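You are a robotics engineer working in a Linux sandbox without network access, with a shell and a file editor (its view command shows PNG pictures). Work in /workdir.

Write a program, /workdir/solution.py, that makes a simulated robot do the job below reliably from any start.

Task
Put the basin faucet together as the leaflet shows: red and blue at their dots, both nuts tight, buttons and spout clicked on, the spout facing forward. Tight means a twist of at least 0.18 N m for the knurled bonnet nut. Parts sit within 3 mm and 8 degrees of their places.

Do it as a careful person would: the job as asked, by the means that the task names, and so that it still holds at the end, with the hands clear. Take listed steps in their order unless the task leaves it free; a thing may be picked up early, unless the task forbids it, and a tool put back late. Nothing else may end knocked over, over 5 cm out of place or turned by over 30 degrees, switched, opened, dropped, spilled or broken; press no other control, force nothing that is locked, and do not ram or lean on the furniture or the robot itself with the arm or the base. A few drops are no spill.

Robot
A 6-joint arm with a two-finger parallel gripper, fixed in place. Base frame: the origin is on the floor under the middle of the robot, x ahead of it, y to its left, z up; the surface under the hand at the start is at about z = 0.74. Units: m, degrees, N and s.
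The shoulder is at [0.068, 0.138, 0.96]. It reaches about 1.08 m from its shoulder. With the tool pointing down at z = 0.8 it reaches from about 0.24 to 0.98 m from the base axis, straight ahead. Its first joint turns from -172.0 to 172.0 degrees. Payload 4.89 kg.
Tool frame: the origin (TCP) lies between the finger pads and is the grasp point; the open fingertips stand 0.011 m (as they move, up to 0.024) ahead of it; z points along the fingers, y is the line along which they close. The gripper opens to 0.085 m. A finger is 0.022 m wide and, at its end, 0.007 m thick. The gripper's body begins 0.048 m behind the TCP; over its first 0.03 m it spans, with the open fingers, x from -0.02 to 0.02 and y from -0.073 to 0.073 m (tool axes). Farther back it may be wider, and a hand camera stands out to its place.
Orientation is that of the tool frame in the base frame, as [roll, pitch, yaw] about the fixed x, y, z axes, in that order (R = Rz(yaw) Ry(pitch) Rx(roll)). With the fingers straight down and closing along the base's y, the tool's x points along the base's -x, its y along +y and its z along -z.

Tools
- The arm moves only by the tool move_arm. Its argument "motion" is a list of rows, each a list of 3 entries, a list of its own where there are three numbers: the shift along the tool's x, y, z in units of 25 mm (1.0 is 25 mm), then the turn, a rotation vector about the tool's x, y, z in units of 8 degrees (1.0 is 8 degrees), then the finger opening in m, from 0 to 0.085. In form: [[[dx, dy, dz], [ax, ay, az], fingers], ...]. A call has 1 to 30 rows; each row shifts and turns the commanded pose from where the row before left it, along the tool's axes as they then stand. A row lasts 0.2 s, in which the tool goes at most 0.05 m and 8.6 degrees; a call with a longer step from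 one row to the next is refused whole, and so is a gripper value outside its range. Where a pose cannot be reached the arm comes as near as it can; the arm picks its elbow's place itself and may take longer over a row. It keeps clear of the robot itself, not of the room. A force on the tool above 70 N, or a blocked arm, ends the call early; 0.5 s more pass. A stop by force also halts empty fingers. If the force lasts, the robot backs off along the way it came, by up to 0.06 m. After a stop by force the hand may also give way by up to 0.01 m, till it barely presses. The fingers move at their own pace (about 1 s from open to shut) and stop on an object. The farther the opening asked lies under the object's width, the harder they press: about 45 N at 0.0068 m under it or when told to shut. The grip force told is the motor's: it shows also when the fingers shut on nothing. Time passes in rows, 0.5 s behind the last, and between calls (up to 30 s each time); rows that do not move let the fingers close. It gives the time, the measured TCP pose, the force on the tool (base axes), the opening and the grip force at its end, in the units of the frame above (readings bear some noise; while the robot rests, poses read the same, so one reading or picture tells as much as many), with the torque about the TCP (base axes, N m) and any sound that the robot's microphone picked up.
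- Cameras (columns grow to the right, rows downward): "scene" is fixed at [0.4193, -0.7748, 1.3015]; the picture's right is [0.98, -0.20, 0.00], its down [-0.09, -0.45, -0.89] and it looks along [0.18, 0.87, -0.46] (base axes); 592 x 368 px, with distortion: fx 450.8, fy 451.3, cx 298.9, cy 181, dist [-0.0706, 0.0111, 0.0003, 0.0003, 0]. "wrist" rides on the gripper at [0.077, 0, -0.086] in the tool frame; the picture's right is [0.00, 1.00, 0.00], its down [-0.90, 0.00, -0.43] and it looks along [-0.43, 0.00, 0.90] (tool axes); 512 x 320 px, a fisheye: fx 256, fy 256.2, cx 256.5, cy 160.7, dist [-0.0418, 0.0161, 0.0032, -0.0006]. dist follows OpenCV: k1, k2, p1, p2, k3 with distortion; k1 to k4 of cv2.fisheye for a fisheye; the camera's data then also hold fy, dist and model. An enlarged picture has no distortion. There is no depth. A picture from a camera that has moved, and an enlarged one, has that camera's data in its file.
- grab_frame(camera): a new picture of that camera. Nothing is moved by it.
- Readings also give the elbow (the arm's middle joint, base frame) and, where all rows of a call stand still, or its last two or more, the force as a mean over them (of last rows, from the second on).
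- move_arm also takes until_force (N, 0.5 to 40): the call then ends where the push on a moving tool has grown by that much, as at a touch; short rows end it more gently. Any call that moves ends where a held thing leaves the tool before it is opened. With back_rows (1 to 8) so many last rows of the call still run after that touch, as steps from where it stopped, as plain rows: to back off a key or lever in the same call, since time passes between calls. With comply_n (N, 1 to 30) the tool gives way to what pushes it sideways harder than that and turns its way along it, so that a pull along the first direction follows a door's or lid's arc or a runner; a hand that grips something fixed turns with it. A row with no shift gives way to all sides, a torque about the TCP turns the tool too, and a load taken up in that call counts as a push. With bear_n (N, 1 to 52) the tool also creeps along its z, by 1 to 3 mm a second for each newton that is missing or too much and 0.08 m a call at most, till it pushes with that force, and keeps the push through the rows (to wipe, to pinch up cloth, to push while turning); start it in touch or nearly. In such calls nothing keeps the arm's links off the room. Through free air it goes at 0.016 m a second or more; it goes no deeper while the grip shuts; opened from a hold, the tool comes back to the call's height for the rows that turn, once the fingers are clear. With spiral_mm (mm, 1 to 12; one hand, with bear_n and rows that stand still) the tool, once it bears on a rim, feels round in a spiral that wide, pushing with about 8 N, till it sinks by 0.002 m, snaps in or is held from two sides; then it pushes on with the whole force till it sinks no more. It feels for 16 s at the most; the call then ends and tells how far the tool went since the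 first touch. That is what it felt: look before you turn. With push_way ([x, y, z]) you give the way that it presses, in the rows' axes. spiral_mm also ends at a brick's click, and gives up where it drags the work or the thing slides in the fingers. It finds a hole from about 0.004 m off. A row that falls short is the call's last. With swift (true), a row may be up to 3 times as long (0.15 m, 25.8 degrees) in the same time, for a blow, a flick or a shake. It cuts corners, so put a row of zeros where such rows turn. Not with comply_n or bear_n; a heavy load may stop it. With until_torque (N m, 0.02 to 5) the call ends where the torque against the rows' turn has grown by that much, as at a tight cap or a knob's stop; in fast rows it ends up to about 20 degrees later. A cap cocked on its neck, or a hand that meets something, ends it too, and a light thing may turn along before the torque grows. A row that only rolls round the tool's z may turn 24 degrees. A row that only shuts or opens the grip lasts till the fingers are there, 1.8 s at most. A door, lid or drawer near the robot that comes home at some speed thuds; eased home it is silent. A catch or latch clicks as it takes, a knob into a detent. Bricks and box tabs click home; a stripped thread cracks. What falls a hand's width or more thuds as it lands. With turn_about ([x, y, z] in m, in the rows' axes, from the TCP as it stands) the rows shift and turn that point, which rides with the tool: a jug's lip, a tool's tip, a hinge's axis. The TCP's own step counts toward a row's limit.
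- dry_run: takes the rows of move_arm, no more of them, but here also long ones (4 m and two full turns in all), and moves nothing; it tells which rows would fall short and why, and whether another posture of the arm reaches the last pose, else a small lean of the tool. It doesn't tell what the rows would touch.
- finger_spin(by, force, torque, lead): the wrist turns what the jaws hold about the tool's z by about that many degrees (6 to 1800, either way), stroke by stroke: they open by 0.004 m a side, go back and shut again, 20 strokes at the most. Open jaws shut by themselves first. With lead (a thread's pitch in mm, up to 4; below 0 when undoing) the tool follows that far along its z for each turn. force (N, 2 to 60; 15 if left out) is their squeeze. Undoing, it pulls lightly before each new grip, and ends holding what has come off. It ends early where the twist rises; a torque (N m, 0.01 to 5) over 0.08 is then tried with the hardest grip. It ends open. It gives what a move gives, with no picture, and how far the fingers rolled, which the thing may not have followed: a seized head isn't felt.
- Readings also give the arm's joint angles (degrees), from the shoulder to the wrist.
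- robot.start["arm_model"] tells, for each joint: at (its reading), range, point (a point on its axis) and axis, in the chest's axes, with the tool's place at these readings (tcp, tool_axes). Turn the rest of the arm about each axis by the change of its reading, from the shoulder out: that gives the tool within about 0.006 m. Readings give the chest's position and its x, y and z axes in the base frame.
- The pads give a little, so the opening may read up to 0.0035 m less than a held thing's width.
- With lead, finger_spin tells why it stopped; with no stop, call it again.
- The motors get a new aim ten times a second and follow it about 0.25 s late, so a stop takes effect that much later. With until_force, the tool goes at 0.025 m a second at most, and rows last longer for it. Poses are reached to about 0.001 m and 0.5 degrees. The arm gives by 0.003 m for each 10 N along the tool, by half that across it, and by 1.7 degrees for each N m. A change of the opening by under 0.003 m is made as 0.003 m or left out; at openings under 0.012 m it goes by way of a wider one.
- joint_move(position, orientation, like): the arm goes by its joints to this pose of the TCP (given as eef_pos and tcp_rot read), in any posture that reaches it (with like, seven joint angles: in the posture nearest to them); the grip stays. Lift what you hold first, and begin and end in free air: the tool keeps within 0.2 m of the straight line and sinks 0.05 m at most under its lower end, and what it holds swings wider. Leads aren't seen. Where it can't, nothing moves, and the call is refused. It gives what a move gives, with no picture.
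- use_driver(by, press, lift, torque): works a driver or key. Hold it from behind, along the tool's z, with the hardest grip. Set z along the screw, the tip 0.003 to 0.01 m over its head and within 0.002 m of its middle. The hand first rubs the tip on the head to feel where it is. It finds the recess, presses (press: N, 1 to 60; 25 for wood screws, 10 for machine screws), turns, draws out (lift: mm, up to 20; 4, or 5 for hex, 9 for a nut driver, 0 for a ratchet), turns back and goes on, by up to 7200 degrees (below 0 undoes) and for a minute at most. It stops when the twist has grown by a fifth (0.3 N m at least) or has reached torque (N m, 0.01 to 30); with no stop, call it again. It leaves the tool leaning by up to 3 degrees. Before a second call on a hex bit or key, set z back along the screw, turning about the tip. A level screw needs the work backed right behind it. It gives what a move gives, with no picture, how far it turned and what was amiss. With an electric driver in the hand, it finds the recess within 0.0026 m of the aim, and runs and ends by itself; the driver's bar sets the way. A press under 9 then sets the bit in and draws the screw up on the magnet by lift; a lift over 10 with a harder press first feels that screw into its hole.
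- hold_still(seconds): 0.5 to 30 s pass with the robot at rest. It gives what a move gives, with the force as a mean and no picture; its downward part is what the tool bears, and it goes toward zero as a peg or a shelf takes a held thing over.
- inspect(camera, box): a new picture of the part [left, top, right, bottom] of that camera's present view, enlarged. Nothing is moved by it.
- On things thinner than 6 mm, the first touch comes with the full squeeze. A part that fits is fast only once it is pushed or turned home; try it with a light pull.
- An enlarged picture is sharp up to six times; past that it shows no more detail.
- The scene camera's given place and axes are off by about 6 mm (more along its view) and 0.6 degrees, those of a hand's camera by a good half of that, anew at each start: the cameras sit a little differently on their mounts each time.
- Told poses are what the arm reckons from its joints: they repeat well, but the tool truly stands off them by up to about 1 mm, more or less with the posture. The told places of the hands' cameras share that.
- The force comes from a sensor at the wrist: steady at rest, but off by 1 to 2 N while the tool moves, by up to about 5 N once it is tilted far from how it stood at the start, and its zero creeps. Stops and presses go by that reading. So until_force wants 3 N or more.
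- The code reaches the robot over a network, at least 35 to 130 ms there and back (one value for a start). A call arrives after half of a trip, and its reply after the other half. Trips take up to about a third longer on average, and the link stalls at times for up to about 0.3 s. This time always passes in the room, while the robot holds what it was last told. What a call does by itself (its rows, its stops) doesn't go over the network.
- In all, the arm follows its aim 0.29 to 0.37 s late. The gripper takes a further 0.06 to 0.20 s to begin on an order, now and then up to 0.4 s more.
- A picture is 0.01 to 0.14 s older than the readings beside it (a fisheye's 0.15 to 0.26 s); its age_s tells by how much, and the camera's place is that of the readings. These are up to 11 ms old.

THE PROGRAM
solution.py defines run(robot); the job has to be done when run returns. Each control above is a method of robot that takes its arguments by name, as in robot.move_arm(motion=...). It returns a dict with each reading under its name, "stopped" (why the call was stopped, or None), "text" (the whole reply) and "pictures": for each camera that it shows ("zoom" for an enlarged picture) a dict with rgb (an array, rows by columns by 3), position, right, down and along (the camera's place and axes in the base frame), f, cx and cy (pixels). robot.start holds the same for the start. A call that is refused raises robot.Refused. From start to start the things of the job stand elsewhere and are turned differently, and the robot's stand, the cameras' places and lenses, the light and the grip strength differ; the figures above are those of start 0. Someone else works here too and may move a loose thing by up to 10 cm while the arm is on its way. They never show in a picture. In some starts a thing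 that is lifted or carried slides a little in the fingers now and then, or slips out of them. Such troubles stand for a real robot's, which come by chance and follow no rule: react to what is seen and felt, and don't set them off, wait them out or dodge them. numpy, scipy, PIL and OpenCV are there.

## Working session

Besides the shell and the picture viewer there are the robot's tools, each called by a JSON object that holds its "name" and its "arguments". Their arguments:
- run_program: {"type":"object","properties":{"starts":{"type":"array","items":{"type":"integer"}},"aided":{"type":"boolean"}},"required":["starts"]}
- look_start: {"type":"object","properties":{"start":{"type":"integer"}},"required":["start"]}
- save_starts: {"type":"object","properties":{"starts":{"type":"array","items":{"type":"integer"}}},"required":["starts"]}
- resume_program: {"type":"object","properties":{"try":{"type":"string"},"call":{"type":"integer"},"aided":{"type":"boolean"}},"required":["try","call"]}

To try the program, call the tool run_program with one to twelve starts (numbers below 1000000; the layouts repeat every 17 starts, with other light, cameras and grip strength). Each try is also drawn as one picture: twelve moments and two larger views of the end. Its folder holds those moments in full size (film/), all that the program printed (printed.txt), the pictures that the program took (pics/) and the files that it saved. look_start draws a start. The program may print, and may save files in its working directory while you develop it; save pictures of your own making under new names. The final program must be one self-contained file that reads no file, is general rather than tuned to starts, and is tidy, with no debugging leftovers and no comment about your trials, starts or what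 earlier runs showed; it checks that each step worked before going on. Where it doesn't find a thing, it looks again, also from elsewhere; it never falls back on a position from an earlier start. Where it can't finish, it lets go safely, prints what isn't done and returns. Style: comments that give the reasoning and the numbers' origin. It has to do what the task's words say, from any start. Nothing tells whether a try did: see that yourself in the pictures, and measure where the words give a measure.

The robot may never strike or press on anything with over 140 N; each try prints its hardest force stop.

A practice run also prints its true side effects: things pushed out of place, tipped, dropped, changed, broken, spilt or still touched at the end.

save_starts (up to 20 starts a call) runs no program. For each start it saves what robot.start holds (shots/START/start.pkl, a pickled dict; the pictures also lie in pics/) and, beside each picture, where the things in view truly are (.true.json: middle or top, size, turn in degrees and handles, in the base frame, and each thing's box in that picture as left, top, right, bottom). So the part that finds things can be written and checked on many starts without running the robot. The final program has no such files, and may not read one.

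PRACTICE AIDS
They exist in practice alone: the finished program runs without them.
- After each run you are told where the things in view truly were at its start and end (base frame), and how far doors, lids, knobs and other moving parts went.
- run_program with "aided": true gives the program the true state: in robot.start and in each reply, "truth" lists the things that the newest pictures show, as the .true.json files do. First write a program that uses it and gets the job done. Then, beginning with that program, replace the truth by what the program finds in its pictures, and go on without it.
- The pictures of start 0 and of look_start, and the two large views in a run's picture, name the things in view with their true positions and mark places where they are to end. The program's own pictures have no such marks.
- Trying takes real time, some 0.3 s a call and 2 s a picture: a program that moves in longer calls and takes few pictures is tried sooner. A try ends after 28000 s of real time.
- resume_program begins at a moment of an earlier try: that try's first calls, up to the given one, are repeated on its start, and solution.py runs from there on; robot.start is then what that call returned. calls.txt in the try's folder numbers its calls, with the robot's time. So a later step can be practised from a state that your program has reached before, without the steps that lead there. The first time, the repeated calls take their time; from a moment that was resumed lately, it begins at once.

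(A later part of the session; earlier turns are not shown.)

{"name": "run_program", "arguments": {"starts": [290,291,292,293,294,295,296,297,298,299,300,301], "aided": true}}

```text
start 290: the program ran to its end; ended at 270 s after 126 calls; force stops 0; side effects: none; picture: runs/052_start290/film.png
truly, at the start (base frame, m): red valve cartridge middle [0.465, 0.527, 0.77], turned 21.0 degrees; chrome valve cover middle [0.314, 0.857, 0.76], turned 149.0 degrees; cross handle middle [0.371, 0.429, 0.748], turned -3.0 degrees; blue valve cartridge middle [0.241, 0.566, 0.77], turned -153.0 degrees; chrome valve cover middle [0.745, 0.634, 0.76], turned 161.0 degrees; cross handle middle [0.813, 0.458, 0.748], turned 50.0 degrees; black spout seal middle [0.667, 0.484, 0.744], turned -124.0 degrees; drain lift rod middle [0.404, 0.798, 0.793], turned -5.0 degrees; knurled bonnet nut middle [0.187, 0.701, 0.748], turned 145.0 degrees; red index button middle [0.403, 0.55, 0.746], turned 152.0 degrees; knurled bonnet nut middle [0.922, 0.597, 0.748], turned -37.0 degrees; blue index button middle [0.798, 0.551, 0.746], turned 16.0 degrees; faucet spout middle [0.443, 0.863, 0.758], turned 70.0 degrees; spout rest middle [0.488, 0.79, 0.768], turned -5.0 degrees
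truly, at the end (base frame, m): red valve cartridge middle [0.465, 0.527, 0.77], turned 21.0 degrees; chrome valve cover middle [0.314, 0.857, 0.76], turned 149.0 degrees; cross handle middle [0.371, 0.429, 0.748], turned -3.0 degrees; blue valve cartridge middle [0.241, 0.566, 0.77], turned -153.0 degrees; chrome valve cover middle [0.745, 0.634, 0.76], turned 161.0 degrees; cross handle middle [0.813, 0.458, 0.748], turned 50.0 degrees; black spout seal middle [0.556, 0.595, 0.779], turned -112.0 degrees; drain lift rod middle [0.404, 0.798, 0.793], turned -5.0 degrees; knurled bonnet nut middle [0.187, 0.701, 0.748], turned 145.0 degrees; red index button middle [0.403, 0.55, 0.746], turned 152.0 degrees; knurled bonnet nut middle [0.922, 0.597, 0.748], turned -37.0 degrees; blue index button middle [0.798, 0.551, 0.746], turned 16.0 degrees; faucet spout middle [0.443, 0.863, 0.758], turned 70.0 degrees; spout rest middle [0.488, 0.79, 0.768], turned -5.0 degrees

END mounted 1 t 269.7 calls 126 pics 34 cpu 139

start 291: the program ran to its end; ended at 1015 s after 436 calls; force stops 0; side effects: none; picture: runs/052_start291/film.png
truly, at the start (base frame, m): red valve cartridge middle [0.746, 0.441, 0.77], turned 50.0 degrees; chrome valve cover middle [0.095, 0.629, 0.76], turned -65.0 degrees; cross handle middle [0.193, 0.44, 0.748], turned -142.0 degrees; blue valve cartridge middle [0.347, 0.767, 0.77], turned 100.0 degrees; chrome valve cover middle [0.604, 0.535, 0.76], turned -89.0 degrees; cross handle middle [0.705, 0.237, 0.748], turned -93.0 degrees; black spout seal middle [0.609, 0.274, 0.744], turned 139.0 degrees; drain lift rod middle [0.262, 0.671, 0.793], turned -25.0 degrees; knurled bonnet nut middle [0.071, 0.443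, 0.748], turned 78.0 degrees; red index button middle [0.248, 0.546, 0.746], turned 127.0 degrees; knurled bonnet nut middle [0.678, 0.489, 0.748], turned -30.0 degrees; blue index button middle [0.534, 0.526, 0.746], turned -132.0 degrees; faucet spout middle [0.366, 0.614, 0.76], turned -26.0 degrees; spout rest middle [0.338, 0.635, 0.768], turned -25.0 degrees
truly, at the end (base frame, m): red valve cartridge middle [0.746, 0.441, 0.77], turned 50.0 degrees; chrome valve cover middle [0.095, 0.629, 0.76], turned -65.0 degrees; cross handle middle [0.193, 0.44, 0.748], turned -142.0 degrees; blue valve cartridge middle [0.347, 0.767, 0.77], turned 100.0 degrees; chrome valve cover middle [0.604, 0.535, 0.76], turned -89.0 degrees; cross handle middle [0.705, 0.237, 0.748], turned -93.0 degrees; black spout seal middle [0.48, 0.462, 0.774], turned 113.0 degrees; drain lift rod middle [0.262, 0.671, 0.793], turned -25.0 degrees; knurled bonnet nut middle [0.071, 0.443, 0.748], turned 78.0 degrees; red index button middle [0.248, 0.546, 0.746], turned 127.0 degrees; knurled bonnet nut middle [0.678, 0.489, 0.748], turned -30.0 degrees; blue index button middle [0.534, 0.526, 0.746], turned -132.0 degrees; faucet spout middle [0.366, 0.614, 0.76], turned -26.0 degrees; spout rest middle [0.338, 0.635, 0.768], turned -25.0 degrees; leaflet middle [0.76, 0.69, 0.873], turned -19.0 degrees
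The seal: it did not stay on its seat.; The seal: the fingertips do not feel it.; The seal: it is no longer where it was seen.; The seal: the fingertips do not feel it.; The seal: the fingertips do not feel it.; The seal: the fingertips do not feel it.; The seal: the fingertips do not feel it.; The seal: the fingertips do not feel it.; nt
    raise Setback(f"the {step.name} could not be put on")
<run_path>.Setback: the seal could not be put on

END mounted 0 t 1015.1 calls 436 pics 130 cpu 371

start 292: the program ran to its end; ended at 391 s after 177 calls; force stops 0; side effects: none; picture: runs/052_start292/film.png
truly, at the start (base frame, m): red valve cartridge middle [0.745, 0.754, 0.77], turned -76.0 degrees; chrome valve cover middle [0.156, 0.887, 0.76], turned -6.0 degrees; cross handle middle [-0.045, 0.652, 0.748], turned 48.0 degrees; blue valve cartridge middle [0.075, 0.678, 0.77], turned -164.0 degrees; chrome valve cover middle [0.77, 0.561, 0.76], turned 124.0 degrees; cross handle middle [0.613, 0.856, 0.748], turned -131.0 degrees; black spout seal middle [0.301, 0.546, 0.744], turned 60.0 degrees; drain lift rod middle [0.343, 0.863, 0.793], turned -20.0 degrees; knurled bonnet nut middle [0.154, 0.496, 0.748], turned 156.0 degrees; red index button middle [0.183, 0.668, 0.746], turned 133.0 degrees; knurled bonnet nut middle [0.625, 0.493, 0.748], turned 72.0 degrees; blue index button middle [0.678, 0.657, 0.746], turned -66.0 degrees; faucet spout middle [0.465, 0.803, 0.779], turned -98.0 degrees
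truly, at the end (base frame, m): red valve cartridge middle [0.745, 0.754, 0.77], turned -76.0 degrees; chrome valve cover middle [0.156, 0.887, 0.76], turned -6.0 degrees; cross handle middle [-0.045, 0.652, 0.748], turned 48.0 degrees; blue valve cartridge middle [0.075, 0.678, 0.77], turned -164.0 degrees; chrome valve cover middle [0.77, 0.561, 0.76], turned 124.0 degrees; cross handle middle [0.613, 0.856, 0.748], turned -131.0 degrees; black spout seal middle [0.448, 0.668, 0.779], turned 79.0 degrees; drain lift rod middle [0.343, 0.863, 0.793], turned -20.0 degrees; knurled bonnet nut middle [0.154, 0.496, 0.748], turned 156.0 degrees; red index button middle [0.183, 0.668, 0.746], turned 133.0 degrees; knurled bonnet nut middle [0.625, 0.493, 0.748], turned 72.0 degrees; blue index button middle [0.678, 0.657, 0.746], turned -66.0 degrees; faucet spout middle [0.465, 0.803, 0.779], turned -98.0 degrees; spout rest middle [0.422, 0.834, 0.768], turned -20.0 degrees; leaflet middle [0.575, 1.035, 0.873], turned -4.0 degrees
The seal: it can't be made out in the fingers.
END mounted 1 t 391.0 calls 177 pics 48 cpu 195

start 293: the program ran to its end; ended at 281 s after 125 calls; force stops 0; side effects: none; picture: runs/052_start293/film.png
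truly, at the start (base frame, m): red valve cartridge middle [0.496, 0.501, 0.77], turned 60.0 degrees; chrome valve cover middle [0.181, 0.815, 0.76], turned 171.0 degrees; cross handle middle [0.293, 0.869, 0.748], turned -156.0 degrees; blue valve cartridge middle [0.358, 0.574, 0.77], turned -76.0 degrees; chrome valve cover middle [0.852, 0.625, 0.76], turned 35.0 degrees; cross handle middle [0.941, 0.414, 0.748], turned -77.0 degrees; black spout seal middle [0.643, 0.461, 0.744], turned 43.0 degrees; drain lift rod middle [0.525, 0.687, 0.793], turned -15.0 degrees; knurled bonnet nut middle [0.343, 0.488, 0.748], turned -1.0 degrees; red index button middle [0.46, 0.768, 0.746], turned -146.0 degrees; knurled bonnet nut middle [0.858, 0.45, 0.748], turned 89.0 degrees; blue index button middle [0.815, 0.5, 0.746], turned -84.0 degrees; faucet spout middle [0.601, 0.749, 0.76], turned 45.0 degrees
truly, at the end (base frame, m): red valve cartridge middle [0.496, 0.501, 0.77], turned 60.0 degrees; chrome valve cover middle [0.181, 0.815, 0.76], turned 171.0 degrees; cross handle middle [0.293, 0.869, 0.748], turned -156.0 degrees; blue valve cartridge middle [0.358, 0.574, 0.77], turned -76.0 degrees; chrome valve cover middle [0.852, 0.625, 0.76], turned 35.0 degrees; cross handle middle [0.941, 0.414, 0.748], turned -77.0 degrees; black spout seal middle [0.591, 0.566, 0.779], turned 62.0 degrees; drain lift rod middle [0.525, 0.687, 0.793], turned -15.0 degrees; knurled bonnet nut middle [0.343, 0.488, 0.748], turned -1.0 degrees; red index button middle [0.46, 0.768, 0.746], turned -146.0 degrees; knurled bonnet nut middle [0.858, 0.45, 0.748], turned 89.0 degrees; blue index button middle [0.815, 0.5, 0.746], turned -84.0 degrees; faucet spout middle [0.601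, 0.749, 0.76], turned 45.0 degrees; spout rest middle [0.606, 0.665, 0.768], turned -15.0 degrees

END mounted 1 t 281.2 calls 125 pics 34 cpu 141

start 294: the program ran to its end; ended at 284 s after 124 calls; force stops 0; side effects: none; picture: runs/052_start294/film.png
truly, at the start (base frame, m): red valve cartridge middle [0.918, 0.282, 0.77], turned -149.0 degrees; chrome valve cover middle [0.444, 0.539, 0.76], turned 67.0 degrees; cross handle middle [0.65, 0.619, 0.748], turned -123.0 degrees; blue valve cartridge middle [0.464, 0.643, 0.77], turned 105.0 degrees; chrome valve cover middle [0.907, 0.082, 0.76], turned 160.0 degrees; cross handle middle [0.785, 0.076, 0.748], turned -70.0 degrees; black spout seal middle [0.831, 0.299, 0.744], turned 72.0 degrees; drain lift rod middle [0.654, 0.474, 0.793], turned -41.0 degrees; knurled bonnet nut middle [0.424, 0.37, 0.748], turned -158.0 degrees; red index button middle [0.505, 0.45, 0.746], turned 41.0 degrees; knurled bonnet nut middle [0.957, -0.017, 0.748], turned -143.0 degrees; faucet spout middle [0.681, 0.434, 0.761], turned 172.0 degrees; spout rest middle [0.717, 0.417, 0.768], turned -41.0 degrees
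truly, at the end (base frame, m): red valve cartridge middle [0.918, 0.282, 0.77], turned -149.0 degrees; chrome valve cover middle [0.444, 0.539, 0.76], turned 67.0 degrees; cross handle middle [0.65, 0.619, 0.748], turned -123.0 degrees; blue valve cartridge middle [0.464, 0.643, 0.77], turned 105.0 degrees; chrome valve cover middle [0.907, 0.082, 0.76], turned 160.0 degrees; cross handle middle [0.785, 0.076, 0.748], turned -70.0 degrees; black spout seal middle [0.742, 0.231, 0.779], turned 53.0 degrees; drain lift rod middle [0.654, 0.474, 0.793], turned -41.0 degrees; knurled bonnet nut middle [0.424, 0.37, 0.748], turned -158.0 degrees; red index button middle [0.505, 0.45, 0.746], turned 41.0 degrees; knurled bonnet nut middle [0.957, -0.017, 0.748], turned -143.0 degrees; blue index button middle [1.101, 0.163, 0.746], turned 21.0 degrees; faucet spout middle [0.681, 0.434, 0.761], turned 172.0 degrees; spout rest middle [0.717, 0.417, 0.768], turned -41.0 degrees

END mounted 1 t 283.5 calls 124 pics 34 cpu 148

start 295: the program ran to its end; ended at 266 s after 128 calls; force stops 0; side effects: none; picture: runs/052_start295/film.png
truly, at the start (base frame, m): red valve cartridge middle [0.282, 0.588, 0.77], turned -33.0 degrees; chrome valve cover middle [0.118, 0.458, 0.76], turned -55.0 degrees; cross handle middle [-0.105, 0.472, 0.748], turned -57.0 degrees; blue valve cartridge middle [0.093, 0.537, 0.77], turned -156.0 degrees; chrome valve cover middle [0.456, 0.506, 0.76], turned -142.0 degrees; cross handle middle [0.556, 0.827, 0.748], turned -169.0 degrees; black spout seal middle [0.291, 0.786, 0.744], turned 127.0 degrees; drain lift rod middle [0.066, 0.853, 0.793], turned -2.0 degrees; knurled bonnet nut middle [-0.016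, 0.67, 0.748], turned -13.0 degrees; red index button middle [0.003, 0.778, 0.746], turned 2.0 degrees; knurled bonnet nut middle [0.589, 0.621, 0.748], turned -134.0 degrees; blue index button middle [0.498, 0.772, 0.746], turned -123.0 degrees; faucet spout middle [0.119, 0.838, 0.764], turned -3.0 degrees
truly, at the end (base frame, m): red valve cartridge middle [0.282, 0.588, 0.77], turned -33.0 degrees; chrome valve cover middle [0.118, 0.458, 0.76], turned -55.0 degrees; cross handle middle [-0.105, 0.472, 0.748], turned -57.0 degrees; blue valve cartridge middle [0.093, 0.537, 0.77], turned -156.0 degrees; chrome valve cover middle [0.456, 0.506, 0.76], turned -142.0 degrees; cross handle middle [0.556, 0.827, 0.748], turned -169.0 degrees; black spout seal middle [0.276, 0.66, 0.779], turned 107.0 degrees; drain lift rod middle [0.066, 0.853, 0.793], turned -2.0 degrees; knurled bonnet nut middle [-0.016, 0.67, 0.748], turned -13.0 degrees; red index button middle [0.003, 0.778, 0.746], turned 2.0 degrees; knurled bonnet nut middle [0.589, 0.621, 0.748], turned -134.0 degrees; blue index button middle [0.498, 0.772, 0.746], turned -123.0 degrees; faucet spout middle [0.119, 0.838, 0.764], turned -3.0 degrees; spout rest middle [0.151, 0.854, 0.768], turned 1.0 degrees

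END mounted 1 t 266.1 calls 128 pics 35 cpu 157

start 296: the program ran to its end; ended at 276 s after 128 calls; force stops 0; side effects: none; picture: runs/052_start296/film.png
truly, at the start (base frame, m): red valve cartridge middle [0.831, 0.28, 0.77], turned 151.0 degrees; chrome valve cover middle [0.167, 0.562, 0.76], turned 113.0 degrees; cross handle middle [0.395, 0.731, 0.748], turned -45.0 degrees; blue valve cartridge middle [0.413, 0.584, 0.77], turned -140.0 degrees; chrome valve cover middle [0.809, 0.16, 0.76], turned 43.0 degrees; cross handle middle [0.732, 0.469, 0.748], turned -40.0 degrees; black spout seal middle [0.881, 0.327, 0.744], turned 98.0 degrees; drain lift rod middle [0.506, 0.62, 0.793], turned -17.0 degrees; knurled bonnet nut middle [0.385, 0.523, 0.748], turned 30.0 degrees; red index button middle [0.463, 0.532, 0.746], turned 126.0 degrees; knurled bonnet nut middle [0.942, 0.391, 0.748], turned 57.0 degrees; blue index button middle [0.829, 0.394, 0.746], turned -141.0 degrees; faucet spout middle [0.66, 0.55, 0.753], turned -44.0 degrees
truly, at the end (base frame, m): red valve cartridge middle [0.831, 0.28, 0.77], turned 151.0 degrees; chrome valve cover middle [0.167, 0.562, 0.76], turned 113.0 degrees; cross handle middle [0.395, 0.731, 0.748], turned -45.0 degrees; blue valve cartridge middle [0.413, 0.584, 0.77], turned -140.0 degrees; chrome valve cover middle [0.809, 0.16, 0.76], turned 43.0 degrees; cross handle middle [0.732, 0.469, 0.748], turned -40.0 degrees; black spout seal middle [0.628, 0.395, 0.779], turned 105.0 degrees; drain lift rod middle [0.506, 0.62, 0.793], turned -17.0 degrees; knurled bonnet nut middle [0.385, 0.523, 0.748], turned 30.0 degrees; red index button middle [0.463, 0.532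, 0.746], turned 126.0 degrees; knurled bonnet nut middle [0.942, 0.391, 0.748], turned 57.0 degrees; blue index button middle [0.829, 0.394, 0.746], turned -141.0 degrees; faucet spout middle [0.66, 0.55, 0.753], turned -44.0 degrees; spout rest middle [0.586, 0.596, 0.768], turned -17.0 degrees; leaflet middle [1.004, 0.584, 0.873], turned -35.0 degrees

END mounted 1 t 276.0 calls 128 pics 35 cpu 148

start 297: the program ran to its end; ended at 392 s after 175 calls; force stops 0; side effects: none; picture: runs/052_start297/film.png
truly, at the start (base frame, m): red valve cartridge middle [0.511, 0.659, 0.77], turned -120.0 degrees; chrome valve cover middle [0.147, 0.669, 0.76], turned -174.0 degrees; cross handle middle [0.185, 0.832, 0.748], turned 28.0 degrees; blue valve cartridge middle [0.15, 0.604, 0.77], turned -75.0 degrees; chrome valve cover middle [0.609, 0.436, 0.76], turned 71.0 degrees; cross handle middle [0.73, 0.672, 0.748], turned -9.0 degrees; black spout seal middle [0.558, 0.736, 0.744], turned -165.0 degrees; drain lift rod middle [0.248, 0.743, 0.793], turned 1.0 degrees; knurled bonnet nut middle [0.127, 0.393, 0.748], turned -39.0 degrees; red index button middle [0.223, 0.506, 0.746], turned -76.0 degrees; knurled bonnet nut middle [0.68, 0.578, 0.748], turned -96.0 degrees; blue index button middle [0.635, 0.684, 0.746], turned -12.0 degrees; faucet spout middle [0.36, 0.694, 0.76], turned -78.0 degrees
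truly, at the end (base frame, m): red valve cartridge middle [0.511, 0.659, 0.77], turned -120.0 degrees; chrome valve cover middle [0.147, 0.669, 0.76], turned -174.0 degrees; cross handle middle [0.185, 0.832, 0.748], turned 28.0 degrees; blue valve cartridge middle [0.15, 0.604, 0.77], turned -75.0 degrees; chrome valve cover middle [0.609, 0.436, 0.76], turned 71.0 degrees; cross handle middle [0.73, 0.672, 0.748], turned -9.0 degrees; black spout seal middle [0.45, 0.589, 0.779], turned -163.0 degrees; drain lift rod middle [0.248, 0.743, 0.793], turned 1.0 degrees; knurled bonnet nut middle [0.127, 0.393, 0.748], turned -39.0 degrees; red index button middle [0.223, 0.506, 0.746], turned -76.0 degrees; knurled bonnet nut middle [0.68, 0.578, 0.748], turned -96.0 degrees; blue index button middle [0.635, 0.684, 0.746], turned -12.0 degrees; faucet spout middle [0.36, 0.694, 0.76], turned -78.0 degrees; spout rest middle [0.333, 0.744, 0.768], turned 1.0 degrees; leaflet middle [0.528, 0.92, 0.873], turned -2.0 degrees
The seal: it slipped out of the fingers.; The seal: the fingers are slipping off it.
END mounted 1 t 391.9 calls 175 pics 46 cpu 187

start 298: the program ran to its end; ended at 827 s after 310 calls; force stops 0; side effects: none; picture: runs/052_start298/film.png
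truly, at the start (base frame, m): red valve cartridge middle [0.284, 0.563, 0.77], turned -164.0 degrees; chrome valve cover middle [-0.06, 0.652, 0.76], turned -138.0 degrees; cross handle middle [-0.037, 0.897, 0.748], turned 157.0 degrees; blue valve cartridge middle [0.08, 0.625, 0.77], turned 141.0 degrees; chrome valve cover middle [0.638, 0.775, 0.76], turned 37.0 degrees; cross handle middle [0.528, 0.574, 0.748], turned 142.0 degrees; black spout seal middle [0.059, 0.735, 0.744], turned -149.0 degrees; drain lift rod middle [0.05, 0.803, 0.793], turned 7.0 degrees; knurled bonnet nut middle [-0.045, 0.543, 0.748], turned 24.0 degrees; knurled bonnet nut middle [0.594, 0.672, 0.748], turned -96.0 degrees; blue index button middle [0.536, 0.794, 0.746], turned 100.0 degrees; faucet spout middle [0.232, 0.804, 0.759], turned -20.0 degrees
truly, at the end (base frame, m): red valve cartridge middle [0.284, 0.562, 0.77], turned -163.0 degrees; chrome valve cover middle [-0.06, 0.652, 0.76], turned -138.0 degrees; cross handle middle [-0.037, 0.897, 0.748], turned 157.0 degrees; blue valve cartridge middle [0.08, 0.625, 0.77], turned 141.0 degrees; chrome valve cover middle [0.638, 0.775, 0.76], turned 37.0 degrees; cross handle middle [0.528, 0.574, 0.748], turned 142.0 degrees; black spout seal middle [0.062, 0.458, 0.756], turned -142.0 degrees; drain lift rod middle [0.05, 0.803, 0.793], turned 7.0 degrees; knurled bonnet nut middle [-0.045, 0.543, 0.748], turned 24.0 degrees; red index button middle [0.119, 0.723, 0.746], turned 32.0 degrees; knurled bonnet nut middle [0.594, 0.672, 0.748], turned -96.0 degrees; blue index button middle [0.536, 0.794, 0.746], turned 100.0 degrees; faucet spout middle [0.232, 0.804, 0.759], turned -20.0 degrees; spout rest middle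 [0.134, 0.813, 0.768], turned 7.0 degrees; leaflet middle [0.412, 1.031, 0.873], turned 4.0 degrees
The seal: it did not stay on its seat.; The seal: the fingertips do not feel it.; The seal: the fingertips do not feel it.; The seal: the fingertips do not feel it.; The seal: the fingertips do not feel it.; The seal: the fingertips do not feel it.; The seal: the fingertips do not feel it.; The seal: the fingertips do not feel it.; nt
    raise Setback(f"the {step.name} could not be put on")
<run_path>.Setback: the seal could not be put on

END mounted 0 t 826.6 calls 310 pics 87 cpu 363

start 299: the program ran to its end; ended at 286 s after 125 calls; force stops 0; side effects: none; picture: runs/052_start299/film.png
truly, at the start (base frame, m): red valve cartridge middle [0.272, 0.477, 0.77], turned 15.0 degrees; chrome valve cover middle [-0.237, 0.678, 0.76], turned -47.0 degrees; cross handle middle [0.022, 0.417, 0.748], turned 27.0 degrees; blue valve cartridge middle [0.311, 0.58, 0.77], turned 58.0 degrees; chrome valve cover middle [0.613, 0.834, 0.76], turned 9.0 degrees; cross handle middle [0.311, 0.725, 0.748], turned -83.0 degrees; black spout seal middle [0.406, 0.495, 0.744], turned -82.0 degrees; drain lift rod middle [0.006, 0.773, 0.793], turned 15.0 degrees; knurled bonnet nut middle [-0.141, 0.582, 0.748], turned -18.0 degrees; red index button middle [0.014, 0.589, 0.746], turned -3.0 degrees; knurled bonnet nut middle [0.598, 0.6, 0.748], turned 82.0 degrees; blue index button middle [0.45, 0.552, 0.746], turned -12.0 degrees; faucet spout middle [0.099, 0.717, 0.753], turned 98.0 degrees
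truly, at the end (base frame, m): red valve cartridge middle [0.272, 0.477, 0.77], turned 15.0 degrees; chrome valve cover middle [-0.237, 0.678, 0.76], turned -47.0 degrees; cross handle middle [0.022, 0.417, 0.748], turned 27.0 degrees; blue valve cartridge middle [0.311, 0.58, 0.77], turned 58.0 degrees; chrome valve cover middle [0.613, 0.834, 0.76], turned 9.0 degrees; cross handle middle [0.311, 0.725, 0.748], turned -83.0 degrees; black spout seal middle [0.227, 0.617, 0.779], turned -62.0 degrees; drain lift rod middle [0.006, 0.773, 0.793], turned 15.0 degrees; knurled bonnet nut middle [-0.141, 0.582, 0.748], turned -18.0 degrees; red index button middle [0.014, 0.589, 0.746], turned -3.0 degrees; knurled bonnet nut middle [0.598, 0.6, 0.748], turned 82.0 degrees; blue index button middle [0.45, 0.552, 0.746], turned -12.0 degrees; faucet spout middle [0.099, 0.717, 0.753], turned 98.0 degrees; spout rest middle [0.088, 0.794, 0.768], turned 15.0 degrees; leaflet middle [0.256, 0.995, 0.873], turned 13.0 degrees

END mounted 1 t 285.5 calls 125 pics 34 cpu 148

start 300: the program ran to its end; ended at 318 s after 144 calls; force stops 0; side effects: none; picture: runs/052_start300/film.png
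truly, at the start (base frame, m): red valve cartridge middle [0.609, 0.511, 0.77], turned 6.0 degrees; chrome valve cover middle [-0.078, 0.658, 0.76], turned 100.0 degrees; cross handle middle [-0.147, 0.559, 0.748], turned 92.0 degrees; blue valve cartridge middle [0.04, 0.677, 0.77], turned 106.0 degrees; chrome valve cover middle [0.756, 0.693, 0.76], turned 6.0 degrees; cross handle middle [0.607, 0.712, 0.748], turned 70.0 degrees; black spout seal middle [0.459, 0.855, 0.744], turned 80.0 degrees; drain lift rod middle [0.084, 0.846, 0.793], turned -3.0 degrees; knurled bonnet nut middle [0.121, 0.611, 0.748], turned 59.0 degrees; red index button middle [0.088, 0.767, 0.746], turned 1.0 degrees; knurled bonnet nut middle [0.546, 0.578, 0.748], turned 132.0 degrees; blue index button middle [0.491, 0.772, 0.746], turned -138.0 degrees; faucet spout middle [0.062, 0.936, 0.753], turned -109.0 degrees
truly, at the end (base frame, m): red valve cartridge middle [0.609, 0.511, 0.77], turned 6.0 degrees; chrome valve cover middle [-0.078, 0.658, 0.76], turned 100.0 degrees; cross handle middle [-0.147, 0.559, 0.748], turned 92.0 degrees; blue valve cartridge middle [0.04, 0.677, 0.77], turned 106.0 degrees; chrome valve cover middle [0.756, 0.693, 0.76], turned 6.0 degrees; cross handle middle [0.607, 0.712, 0.748], turned 70.0 degrees; black spout seal middle [0.341, 0.684, 0.779], turned 121.0 degrees; drain lift rod middle [0.084, 0.846, 0.793], turned -3.0 degrees; knurled bonnet nut middle [0.121, 0.611, 0.748], turned 59.0 degrees; red index button middle [0.088, 0.767, 0.746], turned 1.0 degrees; knurled bonnet nut middle [0.546, 0.578, 0.748], turned 132.0 degrees; blue index button middle [0.491, 0.772, 0.746], turned -138.0 degrees; faucet spout middle [0.062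, 0.936, 0.753], turned -109.0 degrees; spout rest middle [0.169, 0.842, 0.768], turned -2.0 degrees; leaflet middle [0.514, 1.068, 0.873], turned 3.0 degrees

END mounted 1 t 317.9 calls 144 pics 38 cpu 136

start 301: the program ran to its end; ended at 393 s after 179 calls; force stops 0; side effects: none; picture: runs/052_start301/film.png
truly, at the start (base frame, m): red valve cartridge middle [0.53, 0.654, 0.77], turned -174.0 degrees; chrome valve cover middle [0.048, 0.485, 0.76], turned -62.0 degrees; cross handle middle [0.072, 0.617, 0.748], turned 165.0 degrees; blue valve cartridge middle [0.193, 0.549, 0.77], turned -105.0 degrees; chrome valve cover middle [0.63, 0.69, 0.76], turned -134.0 degrees; cross handle middle [0.723, 0.679, 0.748], turned -143.0 degrees; black spout seal middle [0.645, 0.388, 0.744], turned -7.0 degrees; drain lift rod middle [0.216, 0.714, 0.793], turned 7.0 degrees; knurled bonnet nut middle [0.188, 0.435, 0.748], turned -150.0 degrees; red index button middle [0.198, 0.491, 0.746], turned 149.0 degrees; knurled bonnet nut middle [0.808, 0.546, 0.748], turned 164.0 degrees; blue index button middle [0.643, 0.535, 0.746], turned -4.0 degrees; faucet spout middle [0.262, 0.666, 0.796], turned 30.0 degrees; spout rest middle [0.301, 0.723, 0.768], turned 6.0 degrees
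truly, at the end (base frame, m): red valve cartridge middle [0.53, 0.654, 0.77], turned -174.0 degrees; chrome valve cover middle [0.048, 0.485, 0.76], turned -62.0 degrees; cross handle middle [0.072, 0.617, 0.748], turned 165.0 degrees; blue valve cartridge middle [0.193, 0.549, 0.77], turned -105.0 degrees; chrome valve cover middle [0.63, 0.69, 0.76], turned -134.0 degrees; cross handle middle [0.723, 0.679, 0.748], turned -143.0 degrees; black spout seal middle [0.429, 0.526, 0.779], turned -21.0 degrees; drain lift rod middle [0.216, 0.714, 0.793], turned 7.0 degrees; knurled bonnet nut middle [0.188, 0.435, 0.748], turned -150.0 degrees; red index button middle [0.198, 0.491, 0.746], turned 149.0 degrees; knurled bonnet nut middle [0.808, 0.546, 0.748], turned 164.0 degrees; blue index button middle [0.643, 0.535, 0.746], turned -4.0 degrees; faucet spout middle [0.262, 0.666, 0.796], turned 30.0 degrees; spout rest middle [0.301, 0.723, 0.768], turned 6.0 degrees
The seal: it can't be made out in the fingers.
END mounted 1 t 393.0 calls 179 pics 49 cpu 160
```

```bash
cd /workdir; ls runs | tail -3; for r in 291 298; do echo == $r; grep offset runs/052_start$r/trace.txt; dev/tr 052_start$r seal | head -48 | cut -c1-190; done
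```

```text
052_start299
052_start300
052_start301
== 291
offset [1.25 0.44 0.  ]
==== seal #72 cpu 129
 fit refit (0.796,<seal [609.53 274.46 4. ] up1.00 yaw0 err[ 0.5 0.5 -0. ]>)
 170.1 #78 p26 confirm:seal -> True <seal [609.53 274.46 4. ] up1.00 yaw0 err[ 0.5 0.5 -0. ]>
 170.1 #78 p26 plan:seal -> Plan(0.56 w0.049 work [ 0. 0. 24.82] z[ 0. 0. -1.]) 
 fit close_on (0.817,<seal [609.29 274.43 4. ] up1.00 yaw0 err[ 0.3 0.4 -0. ]>)
 184.6 #82 p27 feel:7 -> False tip 4.3 F[-0.5 0. -0.4] w0.0492 g0.1 
 186.2 #83 p27 close_on:seal -> [ 0.07 0. 25.6 ] axis[ 0. 0. -57.3] <seal [610.18 274.39 4. ] up1.00 yaw0 err[1.2 0.4 0. ]>
 189.5 #84 p27 feel:14 -> False held@[ 198.04 -137.08 48.7 ] F[-0.6 0. -1. ] w0.0235 g3.1 
 fit check_held (0.679,<None [448.97 449.16 75.76] up1.00 yaw17>)
 fit check_held (0.679,<None [449.09 448.9 75.14] up1.00 yaw17>)
 194.5 #87 p28 check_held: -> [ 0.37 0.11 25.64] axis[ -0. -0.1 -57.3] <seal [448.97 449.16 75.76] up1.00 yaw17 err[-0. 1.2 -0.2]>
 198.1 #89 p28 feel:4,0.002 -> False held@[ 1.15 -4.82 60.46] F[-1. -0.4 2.8] w0.0235 g2.8 
 203.0 #91 p28 feel:12 -> False tip 113.1 F[-0.4 0.1 -0.6] w0.0497 g0.0 
 fit inspect (0.315,<seal [448.75 448.11 60.59] up1.00 yaw-104 err[ -0.3 0.1 -15.4]>)
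 fit inspect (0.346,<seal [447.91 448.21 55.49] up1.00 yaw-104 err[ -1.1 0.2 -20.5]>)
 217.6 #100 p31 inspect:seal -> False [ -1.18 1.15 25.96 0.23 0.15 120.23]
The seal: it did not stay on its seat.
 fit inspect (0.335,<seal [448.17 448.4 37.07] up1.00 yaw-104 err[-31.8 -13.6 3.1]>)
 fit inspect (0.35,<seal [448.49 448.71 55.58] up0.96 yaw-103 err[ -0.5 0.7 -20.4]>)
 237.7 #109 p34 inspect:seal -> False [ -1.18 1.15 25.96 0.23 0.15 120.23]
 fit refit (0.388,<seal [449.13 449.52 62.05] up1.00 yaw17 err[ 0.1 1.5 -13.9]>)
 fit refit (0.333,<seal [449.97 449.69 60.81] up0.99 yaw17 err[ 1. 1.7 -15.2]>)
 fit refit (0.432,<seal [468.25 458.26 34. ] up1.00 yaw-0 err[-11.7 -3.7 -0. ]>)
 fit refit (0.445,<seal [468.84 458.59 33.63] up0.99 yaw0 err[-11.2 -3.4 -0.4]>)
 fit refit (0.531,<seal [466.74 459.32 45.5 ] up0.00 yaw133 err[-13.3 -2.7 11.5]>)
 fit refit (0.516,<seal [466.86 459.31 45.3 ] up0.01 yaw132 err[-13.1 -2.7 11.3]>)
 fit refit (0.512,<seal [466.67 459.3 45.5 ] up0.00 yaw135 err[-13.3 -2.7 11.5]>)
 fit refit (0.489,<seal [466.5 459.16 45.57] up0.02 yaw135 err[-13.5 -2.8 11.6]>)
 272.8 #127 p40 confirm:seal -> True <seal [466.67 459.3 45.5 ] up0.00 yaw135 err[-13.3 -2.7 11.5]>
 272.8 #127 p40 plan:seal -> 
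 272.8 #127 p40 plan:seal -> 
 272.8 #127 p40 plan:seal -> 
 272.8 #127 p40 plan:seal -> 
 272.8 #127 p40 plan:seal -> 
 272.8 #127 p40 plan:seal -> 
 272.8 #127 p40 plan:seal -> 
 272.8 #127 p40 plan:seal -> 
 272.8 #127 p40 plan:seal -> 
 272.8 #127 p40 plan:seal -> 
 272.8 #127 p40 plan:seal -> 
 272.8 #127 p40 plan:seal -> 
 272.8 #127 p40 plan:seal -> 
 272.8 #127 p40 plan:seal -> 
 272.8 #127 p40 plan:seal -> 
 272.8 #127 p40 plan:seal -> 
 272.8 #127 p40 plan:seal -> 
 272.8 #127 p40 plan:seal -> 
 272.8 #127 p40 plan:seal -> 
== 298
offset [ 0.19 -0.54  0.  ]
==== seal #72 cpu 122
 fit refit (0.724,<seal [ 57.68 735.52 4. ] up1.00 yaw0 err[-1.3 0.5 -0. ]>)
 164.3 #78 p26 confirm:seal -> True <seal [ 57.68 735.52 4. ] up1.00 yaw0 err[-1.3 0.5 -0. ]>
 164.3 #78 p26 plan:seal -> Plan(0.73 w0.049 work [ 0. 0. 24.82] z[ 0. 0. -1.]) 
 fit close_on (0.716,<seal [ 57.85 735.15 4. ] up1.00 yaw0 err[-1.2 0.2 -0. ]>)
 179.4 #82 p27 feel:7 -> False tip 4.9 F[0. 0.6 0. ] w0.0492 g0.1 
 181.0 #83 p27 close_on:seal -> [ 0.01 0. 26. ] axis[ 0. 0. -57.3] <seal [ 57.18 735.34 4. ] up1.00 yaw-0 err[-1.8 0.3 0. ]>
 184.4 #84 p27 feel:14 -> False held@[-199. 81.6 48.8] F[-0.6 0.5 -1. ] w0.0232 g2.5 
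 fit check_held (0.626,<None [265.32 671.93 76.34] up1.00 yaw-23>)
 fit check_held (0.625,<None [265.32 671.87 76.46] up1.00 yaw-23>)
 189.5 #87 p28 check_held: -> [-0.12 -0.24 25.86] axis[ -0. 0. -57.3] <seal [265.32 671.93 76.34] up1.00 yaw-23 err[-0.7 0.9 0.3]>
 193.1 #89 p28 feel:4,0.002 -> False held@[-0.14 -6.78 59.04] F[0. 0.3 0.5] w0.0236 g2.9 
 197.9 #91 p28 feel:12 -> False tip 112.6 F[ 0. 0.3 -0.6] w0.0492 g0.0 
 fit inspect (0.358,<seal [265.15 672.54 38.53] up1.00 yaw-83 err[ -0.8 1.5 -37.5]>)
 fit inspect (0.364,<seal [265.19 672.61 38.9 ] up1.00 yaw-83 err[ -0.8 1.6 -37.1]>)
 212.4 #100 p31 inspect:seal -> False [ 0.78 -0.14 24.54 -0. 0.15 60.12]
The seal: it did not stay on its seat.
 fit inspect (0.339,<seal [265.26 672.55 38.62] up1.00 yaw-83 err[ -0.7 1.5 -37.4]>)
 fit inspect (0.344,<seal [265.24 672.58 38.78] up1.00 yaw-83 err[ -0.8 1.6 -37.2]>)
 233.5 #109 p34 inspect:seal -> False [ 0.78 -0.14 24.54 -0. 0.15 60.12]
 fit refit (0.306,<seal [265.67 672.83 61.39] up1.00 yaw-23 err[ -0.3 1.8 -14.6]>)
 fit refit (0.252,<seal [265.93 672.88 61.29] up1.00 yaw-23 err[ -0.1 1.9 -14.7]>)
 fit refit (0.285,<seal [268.72 688.65 34. ] up1.00 yaw-0 err[ 2.7 17.6 -42. ]>)
 fit refit (0.326,<seal [261.96 689.48 45.5 ] up0.00 yaw128 err[ -4. 18.5 -30.5]>)
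 fit refit (0.321,<seal [262.7 689.76 44.94] up0.02 yaw126 err[ -3.3 18.8 -31.1]>)
 fit refit (0.243,<seal [265.69 672.89 61.3 ] up1.00 yaw-23 err[ -0.3 1.9 -14.7]>)
 268.6 #127 p40 confirm:seal -> False <seal [265.32 671.73 63.04] up1.00 yaw-23 err[ -0.7 0.7 -13. ]>
 295.7 #142 p45 search:seal,0.6,0.2 -> 0.474 
 295.7 #142 p45 search:seal,0.31,0.2 -> 0.474 <seal [287.37 730.81 15.5 ] up0.00 yaw-173 err[ 21.4 59.8 -60.5]>
 fit refit (0.54,<seal [287.38 730.62 15.5 ] up0.00 yaw-174 err[ 21.4 59.6 -60.5]>)
 fit refit (0.536,<seal [287.56 730.51 15.17] up-0.01 yaw-174 err[ 21.6 59.5 -60.8]>)
 fit refit (0.531,<seal [287.31 730.44 15.5 ] up0.00 yaw-174 err[ 21.3 59.4 -60.5]>)
 fit refit (0.546,<seal [287.25 730.19 15.5 ] up-0.02 yaw-172 err[ 21.3 59.2 -60.5]>)
 fit refit (0.512,<seal [270.86 725.11 4. ] up1.00 yaw0 err[ 4.9 54.1 -72. ]>)
 fit refit (0.546,<seal [270.86 724.08 4.32] up1.00 yaw0 err[ 4.9 53.1 -71.7]>)
 fit refit (0.61,<seal [272.01 728.73 15.5 ] up0.00 yaw8 err[ 6. 57.7 -60.5]>)
 fit refit (0.628,<seal [271.95 728.61 15.53] up-0.00 yaw7 err[ 5.9 57.6 -60.5]>)
 fit refit (0.591,<seal [272.03 728.59 15.5 ] up0.00 yaw7 err[ 6. 57.6 -60.5]>)
 fit refit (0.594,<seal [272.01 728.51 15.44] up0.00 yaw7 err[ 6. 57.5 -60.6]>)
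 355.1 #160 p51 confirm:seal -> True <seal [272.03 728.59 15.5 ] up0.00 yaw7 err[ 6. 57.6 -60.5]>
 355.1 #160 p51 plan:seal -> 
 355.1 #160 p51 plan:seal -> 
 355.1 #160 p51 plan:seal -> 
 355.1 #160 p51 plan:seal -> 
 355.1 #160 p51 plan:seal -> 
 355.1 #160 p51 plan:seal -> 
 355.1 #160 p51 plan:seal -> 
 355.1 #160 p51 plan:seal -> 
```

```bash
cd /workdir; for r in 290 292 293 294 295 296 297 299 300 301; do echo == $r $(grep offset runs/052_start$r/trace.txt); dev/tr 052_start$r seal | grep -E "check_held|inspect:|bear:|^The" | cut -c1-150; done
```

```text
== 290 offset [0.08 0.56 0. ]
 fit check_held (0.638,<None [555.41 595.22 76.33] up1.00 yaw18>)
 fit check_held (0.684,<None [555.3 595.24 74.07] up1.00 yaw18>)
 184.9 #88 p28 check_held: -> [-0.02 0.27 24.37] axis[ -0. 0. -57.3] <seal [555.41 595.22 76.33] up1.00 yaw18 err[0.4 0.2 0.3]>
 207.0 #101 p31 inspect:seal -> True [-0.27 -0.17 22.4 0.82 -0.17 -0.06]
 226.6 #105 p31 bear:15 -> tip 62.5 F[-2.1 -0.9 13.7] w0.0124 g0.0 
 241.7 #111 p31 bear:12 -> tip 62.6 F[-2.3 -2.7 12.1] w0.0205 g0.2 
 244.4 #112 p31 bear:19 -> tip 61.7 F[-3.9 -4.2 19.1] w0.0208 g0.4 
 247.1 #113 p31 bear:26 -> tip 49.6 F[-4.9 -4.8 20.4] w0.0208 g1.5 
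 249.8 #114 p31 bear:33 -> tip 43.0 F[-8.4 -7.5 33.7] w0.0217 g3.1 
 252.6 #115 p31 bear:40 -> tip 43.0 F[-9.7 -8.6 39.6] w0.0217 g4.1 
 269.7 #126 p34 inspect:seal,3 -> True [-0.2 0.11 -0.78 -1.06 -0.58 -0.12]
The seal is on.
== 292 offset [ 0.73 -0.39 0. ]
 fit check_held (0.121,<None [447.85 666.86 76.31] up1.00 yaw-5>)
 fit check_held (0.127,<None [447.91 666.69 78.21] up1.00 yaw-5>)
The seal: it can't be made out in the fingers.
 fit check_held (0.611,<None [448.38 667.03 74.17] up1.00 yaw-5>)
 fit check_held (0.618,<None [448.45 666.81 74.6 ] up1.00 yaw-5>)
 300.9 #139 p42 check_held: -> [-0.29 -0. 24.13] axis[ -0. -0.1 -57.3] <seal [448.38 667.03 74.17] up1.00 yaw-5 err[-0.6 0. 0.2]>
 322.9 #152 p45 inspect:seal -> True [ 0.33 0.33 22.91 -5.35 1.26 -0.54]
 342.3 #156 p45 bear:15 -> tip 65.8 F[-2.2 -3.4 16.1] w0.012 g0.3 
 348.1 #157 p45 bear:15 -> tip 60.7 F[0.2 0.8 0.5] w0.012 g0.1
 364.1 #163 p45 bear:12 -> tip 60.5 F[-1.9 -3. 11.9] w0.0213 g0.3 
 366.9 #164 p45 bear:19 -> tip 55.2 F[-3. -4. 15.6] w0.0213 g0.5 
 369.6 #165 p45 bear:26 -> tip 42.5 F[-4.5 -5.2 25.5] w0.0213 g1.1 
 372.4 #166 p45 bear:33 -> tip 42.5 F[-6. -7.2 32.7] w0.0216 g2.2 
 391.0 #177 p48 inspect:seal,3 -> True [-0.08 0.01 0.08 0.65 0.38 0.08]
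The seal is on.
== 293 offset [0.28 0.68 0. ]
 fit check_held (0.632,<None [591.21 567.2 75.71] up1.00 yaw16>)
 fit check_held (0.659,<None [591.15 566.9 74.84] up1.00 yaw16>)
 193.0 #87 p28 check_held: -> [ 0.25 0.19 26.39] axis[ 0. 0. -57.3] <seal [591.21 567.2 75.71] up1.00 yaw16 err[ 0.2 0.2 -0.3]>
 215.3 #100 p31 inspect:seal -> True [-0.54 0.26 22.58 -3.76 -7.85 -1.26]
 234.6 #104 p31 bear:15 -> tip 66.1 F[-2.4 -1.7 16.1] w0.0115 g0.7 
 239.7 #105 p31 bear:15 -> tip 60.6 F[ 0.4 -0.2 2. ] w0.0115 g0.1
 255.7 #111 p31 bear:12 -> tip 60.5 F[-2.6 -1.8 12.3] w0.0204 g0.3 
 258.5 #112 p31 bear:19 -> tip 53.4 F[-3.4 -2.6 15.3] w0.0207 g0.6 
 261.3 #113 p31 bear:26 -> tip 42.8 F[-6.3 -5.1 25.9] w0.0211 g1.6 
 264.1 #114 p31 bear:33 -> tip 42.8 F[-7.9 -6.7 33.5] w0.0211 g2.7 
 281.2 #125 p34 inspect:seal,3 -> True [-0.33 -0.09 -0.38 -1.17 -0.26 -0.11]
The seal is on.
== 294 offset [-0.48 1.14 0. ]
 fit check_held (0.591,<None [740.95 231.32 75.1 ] up1.00 yaw-9>)
 fit check_held (0.652,<None [741.07 231.18 73.61] up1.00 yaw-9>)
 191.4 #87 p28 check_held: -> [ 0.12 -0.03 24.3 ] axis[ -0. 0. -57.3] <seal [740.95 231.32 75.1 ] up1.00 yaw-9 err[-0.1 0.3 0.1]>
 214.1 #100 p31 inspect:seal -> True [ 0.36 -0.39 20.87 31.03 11.59 -0.4 ]
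 232.9 #104 p31 bear:15 -> tip 68.3 F[ 2.8 -1.6 13.6] w0.0119 g0.2 
 242.5 #105 p31 bear:15 -> tip 61.2 F[ 0.5 -1. 1.8] w0.0119 g0.2
 259.1 #111 p31 bear:12 -> tip 55.4 F[ 1.2 -1.2 10.3] w0.0211 g0.0 
 261.9 #112 p31 bear:19 -> tip 43.1 F[-1. -1.5 16.6] w0.0211 g0.8 
 264.8 #113 p31 bear:26 -> tip 43.0 F[-2.8 -1.6 25.9] w0.0218 g1.7 
 283.5 #124 p34 inspect:seal,3 -> True [-0.73 0.17 -0.57 -0.72 -0.16 -0.06]
The seal is on.
== 295 offset [ 1.1 -0.1 0. ]
 fit check_held (0.606,<None [278.62 659.35 76.23] up1.00 yaw-28>)
 fit check_held (0.649,<None [278.37 659.5 74.58] up1.00 yaw-28>)
 182.2 #90 p29 check_held: -> [-0.08 0.19 25.77] axis[ -0. -0. -57.3] <seal [278.62 659.35 76.23] up1.00 yaw-28 err[0.6 0.3 0.2]>
 202.8 #103 p32 inspect:seal -> True [ -0.37 0.37 22.29 -16.99 -5.2 -1.74]
 220.9 #107 p32 bear:15 -> tip 67.7 F[-6.3 -2. 13.8] w0.0125 g0.4 
 226.3 #108 p32 bear:15 -> tip 61.7 F[ 1.2 -0.1 0.4] w0.0125 g0.0
 241.3 #114 p32 bear:12 -> tip 58.8 F[-0.8 -1.8 11.9] w0.0211 g0.1 
 243.9 #115 p32 bear:19 -> tip 46.9 F[-1.7 -1.3 12.6] w0.0216 g0.1 
 246.6 #116 p32 bear:26 -> tip 43.8 F[-3.8 -4.5 25.9] w0.022 g2.2 
 249.2 #117 p32 bear:33 -> tip 43.6 F[-4.5 -6.7 32.4] w0.0216 g2.4 
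 266.1 #128 p35 inspect:seal,3 -> True [ 0.07 -0.22 0.33 -1.1 -1.38 0.05]
The seal is on.
== 296 offset [-0.67 0.16 0. ]
 fit check_held (0.623,<None [625.95 395.8 75.85] up1.00 yaw-2>)
 fit check_held (0.692,<None [625.94 395.7 74.48] up1.00 yaw-2>)
 191.2 #90 p29 check_held: -> [ 0.37 -0.08 25.75] axis[ 0. 0. -57.3] <seal [625.95 395.8 75.85] up1.00 yaw-2 err[-0. 0.8 -0.2]>
 212.8 #103 p32 inspect:seal -> True [-0.04 -0.09 22.68 1.91 -1.29 -0.05]
 231.6 #107 p32 bear:15 -> tip 63.1 F[ 0. -0.5 14.1] w0.012 g0.1 
 246.6 #113 p32 bear:12 -> tip 62.9 F[-2.1 -0.9 11.8] w0.0207 g0.1 
 249.3 #114 p32 bear:19 -> tip 62.1 F[-4.3 -2. 19.9] w0.0213 g1.1 
 252.0 #115 p32 bear:26 -> tip 51.9 F[-4.4 -2.3 20.8] w0.0213 g1.4 
 254.8 #116 p32 bear:33 -> tip 42.8 F[-8.5 -3.4 32.9] w0.0217 g3.2 
 257.5 #117 p32 bear:40 -> tip 42.8 F[-10.6 -4.5 41.4] w0.022 g4.0 
 276.0 #128 p35 inspect:seal,3 -> True [-0.46 -0.09 -0.48 -0.27 -1.03 -0.01]
The seal is on.
== 297 offset [ 0.66 -0.86 0. ]
The seal: it slipped out of the fingers.
 fit check_held (0.57,<None [450.57 587.8 74.44] up1.00 yaw0>)
 fit check_held (0.605,<None [450.41 587.94 75.71] up1.00 yaw0>)
 264.0 #120 p37 check_held: -> [ 0.11 -0.13 24.36] axis[ -0. 0. -57.3] <seal [450.57 587.8 74.44] up1.00 yaw0 err[ 0.6 -0.2 -0.6]>
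 286.8 #133 p40 inspect:seal -> True [ 0.93 0.73 23.43 1.8 0.22 0.09]
 306.3 #137 p40 bear:15 -> tip 63.2 F[-3. 0.4 14.9] w0.012 g0.7 
 321.2 #143 p40 bear:12 -> tip 62.9 F[-3.1 -2.3 11.9] w0.0213 g0.6 
 324.0 #144 p40 bear:19 -> tip 61.2 F[-5.3 -1.1 17.8] w0.0216 g2.1 
 326.7 #145 p40 bear:26 -> tip 46.4 F[-4.7 -1.5 18.4] w0.0216 g2.9 
 329.5 #146 p40 bear:33 -> tip 42.8 F[-5.6 -3.2 33.8] w0.0224 g6.0 
The seal: the fingers are slipping off it.
 350.3 #159 p43 inspect:seal -> True [-0.01 0.75 -0.71 0.71 -0.94 0. ]
 370.5 #163 p43 bear:12 -> tip 42.8 F[-2.2 -1.7 11.6] w0.0207 g0.9 
 373.3 #164 p43 bear:19 -> tip 42.8 F[-3.2 -3.2 19.9] w0.0213 g1.7 
 391.9 #175 p46 inspect:seal,3 -> True [ 0.23 0.56 -0.63 -0.03 -1.63 -0.12]
The seal is on.
== 299 offset [ 1.3 -0.47 0. ]
 fit check_held (0.627,<None [227.38 615.55 75.77] up1.00 yaw11>)
 fit check_held (0.658,<None [227.32 615.61 73.52] up1.00 yaw11>)
 185.2 #87 p28 check_held: -> [-0.12 0.23 25.83] axis[ -0. -0. -57.3] <seal [227.38 615.55 75.77] up1.00 yaw11 err[ 0.4 -0.5 -0.2]>
 207.5 #100 p31 inspect:seal -> True [ 0.77 0.96 22.51 -0.98 1.93 0.11]
 226.8 #104 p31 bear:15 -> tip 65.8 F[-1.6 -4.1 15.4] w0.0115 g0.1 
 243.7 #105 p31 bear:15 -> tip 60.8 F[ 1.5 -0.2 8.2] w0.0115 g1.5 
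 259.1 #111 p31 bear:12 -> tip 59.9 F[-1.2 -2.7 11.4] w0.0203 g0.0 
 261.8 #112 p31 bear:19 -> tip 56.1 F[-1.3 -3.2 16.7] w0.0209 g0.3 
 264.5 #113 p31 bear:26 -> tip 42.8 F[-2.1 -5.3 20.4] w0.0209 g0.8 
 267.1 #114 p31 bear:33 -> tip 42.8 F[-3.7 -8.5 33.2] w0.0212 g3.1 
 285.5 #125 p34 inspect:seal,3 -> True [-0.33 0.12 -0. -0.16 -1.95 0.06]
The seal is on.
== 300 offset [-1.14 0.5 0. ]
 fit check_held (0.561,<None [404.63 517.37 27.95] up1.00 yaw-0>)
 fit check_held (0.566,<None [404.64 517.31 26.25] up1.00 yaw0>)
 179.6 #87 p28 check_held: -> [ 6.99 0.21 25.65] axis[ -7.58 0.02 -56.8 ] <seal [404.63 517.37 27.95] up1.00 yaw-0 err[-0.4 0.4 -0.1]>
 fit check_held (0.679,<None [339.16 684.09 76.57] up1.00 yaw32>)
 fit check_held (0.662,<None [339.08 683.91 74.86] up1.00 yaw32>)
 221.3 #106 p32 check_held: -> [-0.15 0.1 25.73] axis[ 0. -0. -57.3] <seal [339.16 684.09 76.57] up1.00 yaw32 err[-0.8 0.1 0.6]>
 242.8 #119 p35 inspect:seal -> True [-0.03 -0.54 22.63 5.93 -5.79 0.01]
 261.2 #123 p35 bear:15 -> tip 66.0 F[-0.8 -5. 14.6] w0.0123 g0.0 
 278.1 #124 p35 bear:15 -> tip 66.0 F[-1.7 -5.8 8.8] w0.0121 g0.0 
 292.0 #130 p35 bear:12 -> tip 65.9 F[-2.2 -2.4 12. ] w0.0216 g1.4 
 294.7 #131 p35 bear:19 -> tip 55.6 F[ 0.2 -0.8 14.1] w0.0211 g0.3 
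 297.4 #132 p35 bear:26 -> tip 42.8 F[-2. -4.3 25.9] w0.0216 g1.2 
 300.0 #133 p35 bear:33 -> tip 42.8 F[-3.1 -6.5 34. ] w0.022 g2.7 
 317.9 #144 p38 inspect:seal,3 -> True [-0.41 -0.25 -0.72 0.46 -0.49 -0.02]
The seal is on.
== 301 offset [0.65 1.32 0. ]
 fit check_held (0.117,<None [428.83 527.5 75.83] up1.00 yaw22>)
 fit check_held (0.125,<None [428.88 527.41 64.53] up1.00 yaw22>)
The seal: it can't be made out in the fingers.
 fit check_held (0.604,<None [427.98 527.43 76.61] up1.00 yaw-8>)
 fit check_held (0.633,<None [427.93 527.36 75. ] up1.00 yaw-8>)
 300.5 #141 p43 check_held: -> [-0.18 -0.08 25.09] axis[ 0. 0. -57.3] <seal [427.98 527.43 76.61] up1.00 yaw-8 err[-0. -0.6 0.6]>
 322.9 #154 p46 inspect:seal -> True [ -0.44 0.16 22.21 -4.24 -14.93 1.7 ]
 341.6 #158 p46 bear:15 -> tip 67.3 F[-0.8 -3.5 14.4] w0.012 g1.3 
 351.0 #159 p46 bear:15 -> tip 60.9 F[-0.3 0.5 2.4] w0.012 g1.0
 366.4 #165 p46 bear:12 -> tip 60.3 F[-2.6 -1.8 11.8] w0.0211 g1.3 
 369.2 #166 p46 bear:19 -> tip 54.5 F[-3.9 -3.2 16.2] w0.0211 g1.8 
 371.9 #167 p46 bear:26 -> tip 42.6 F[-3. -2.3 26.9] w0.0216 g1.9 
 374.7 #168 p46 bear:33 -> tip 42.6 F[-4.6 -3.7 33.5] w0.0221 g4.2 
 393.0 #179 p49 inspect:seal,3 -> True [ 0.04 0.58 -0.74 0.18 -1.22 0.08]
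The seal is on.
```

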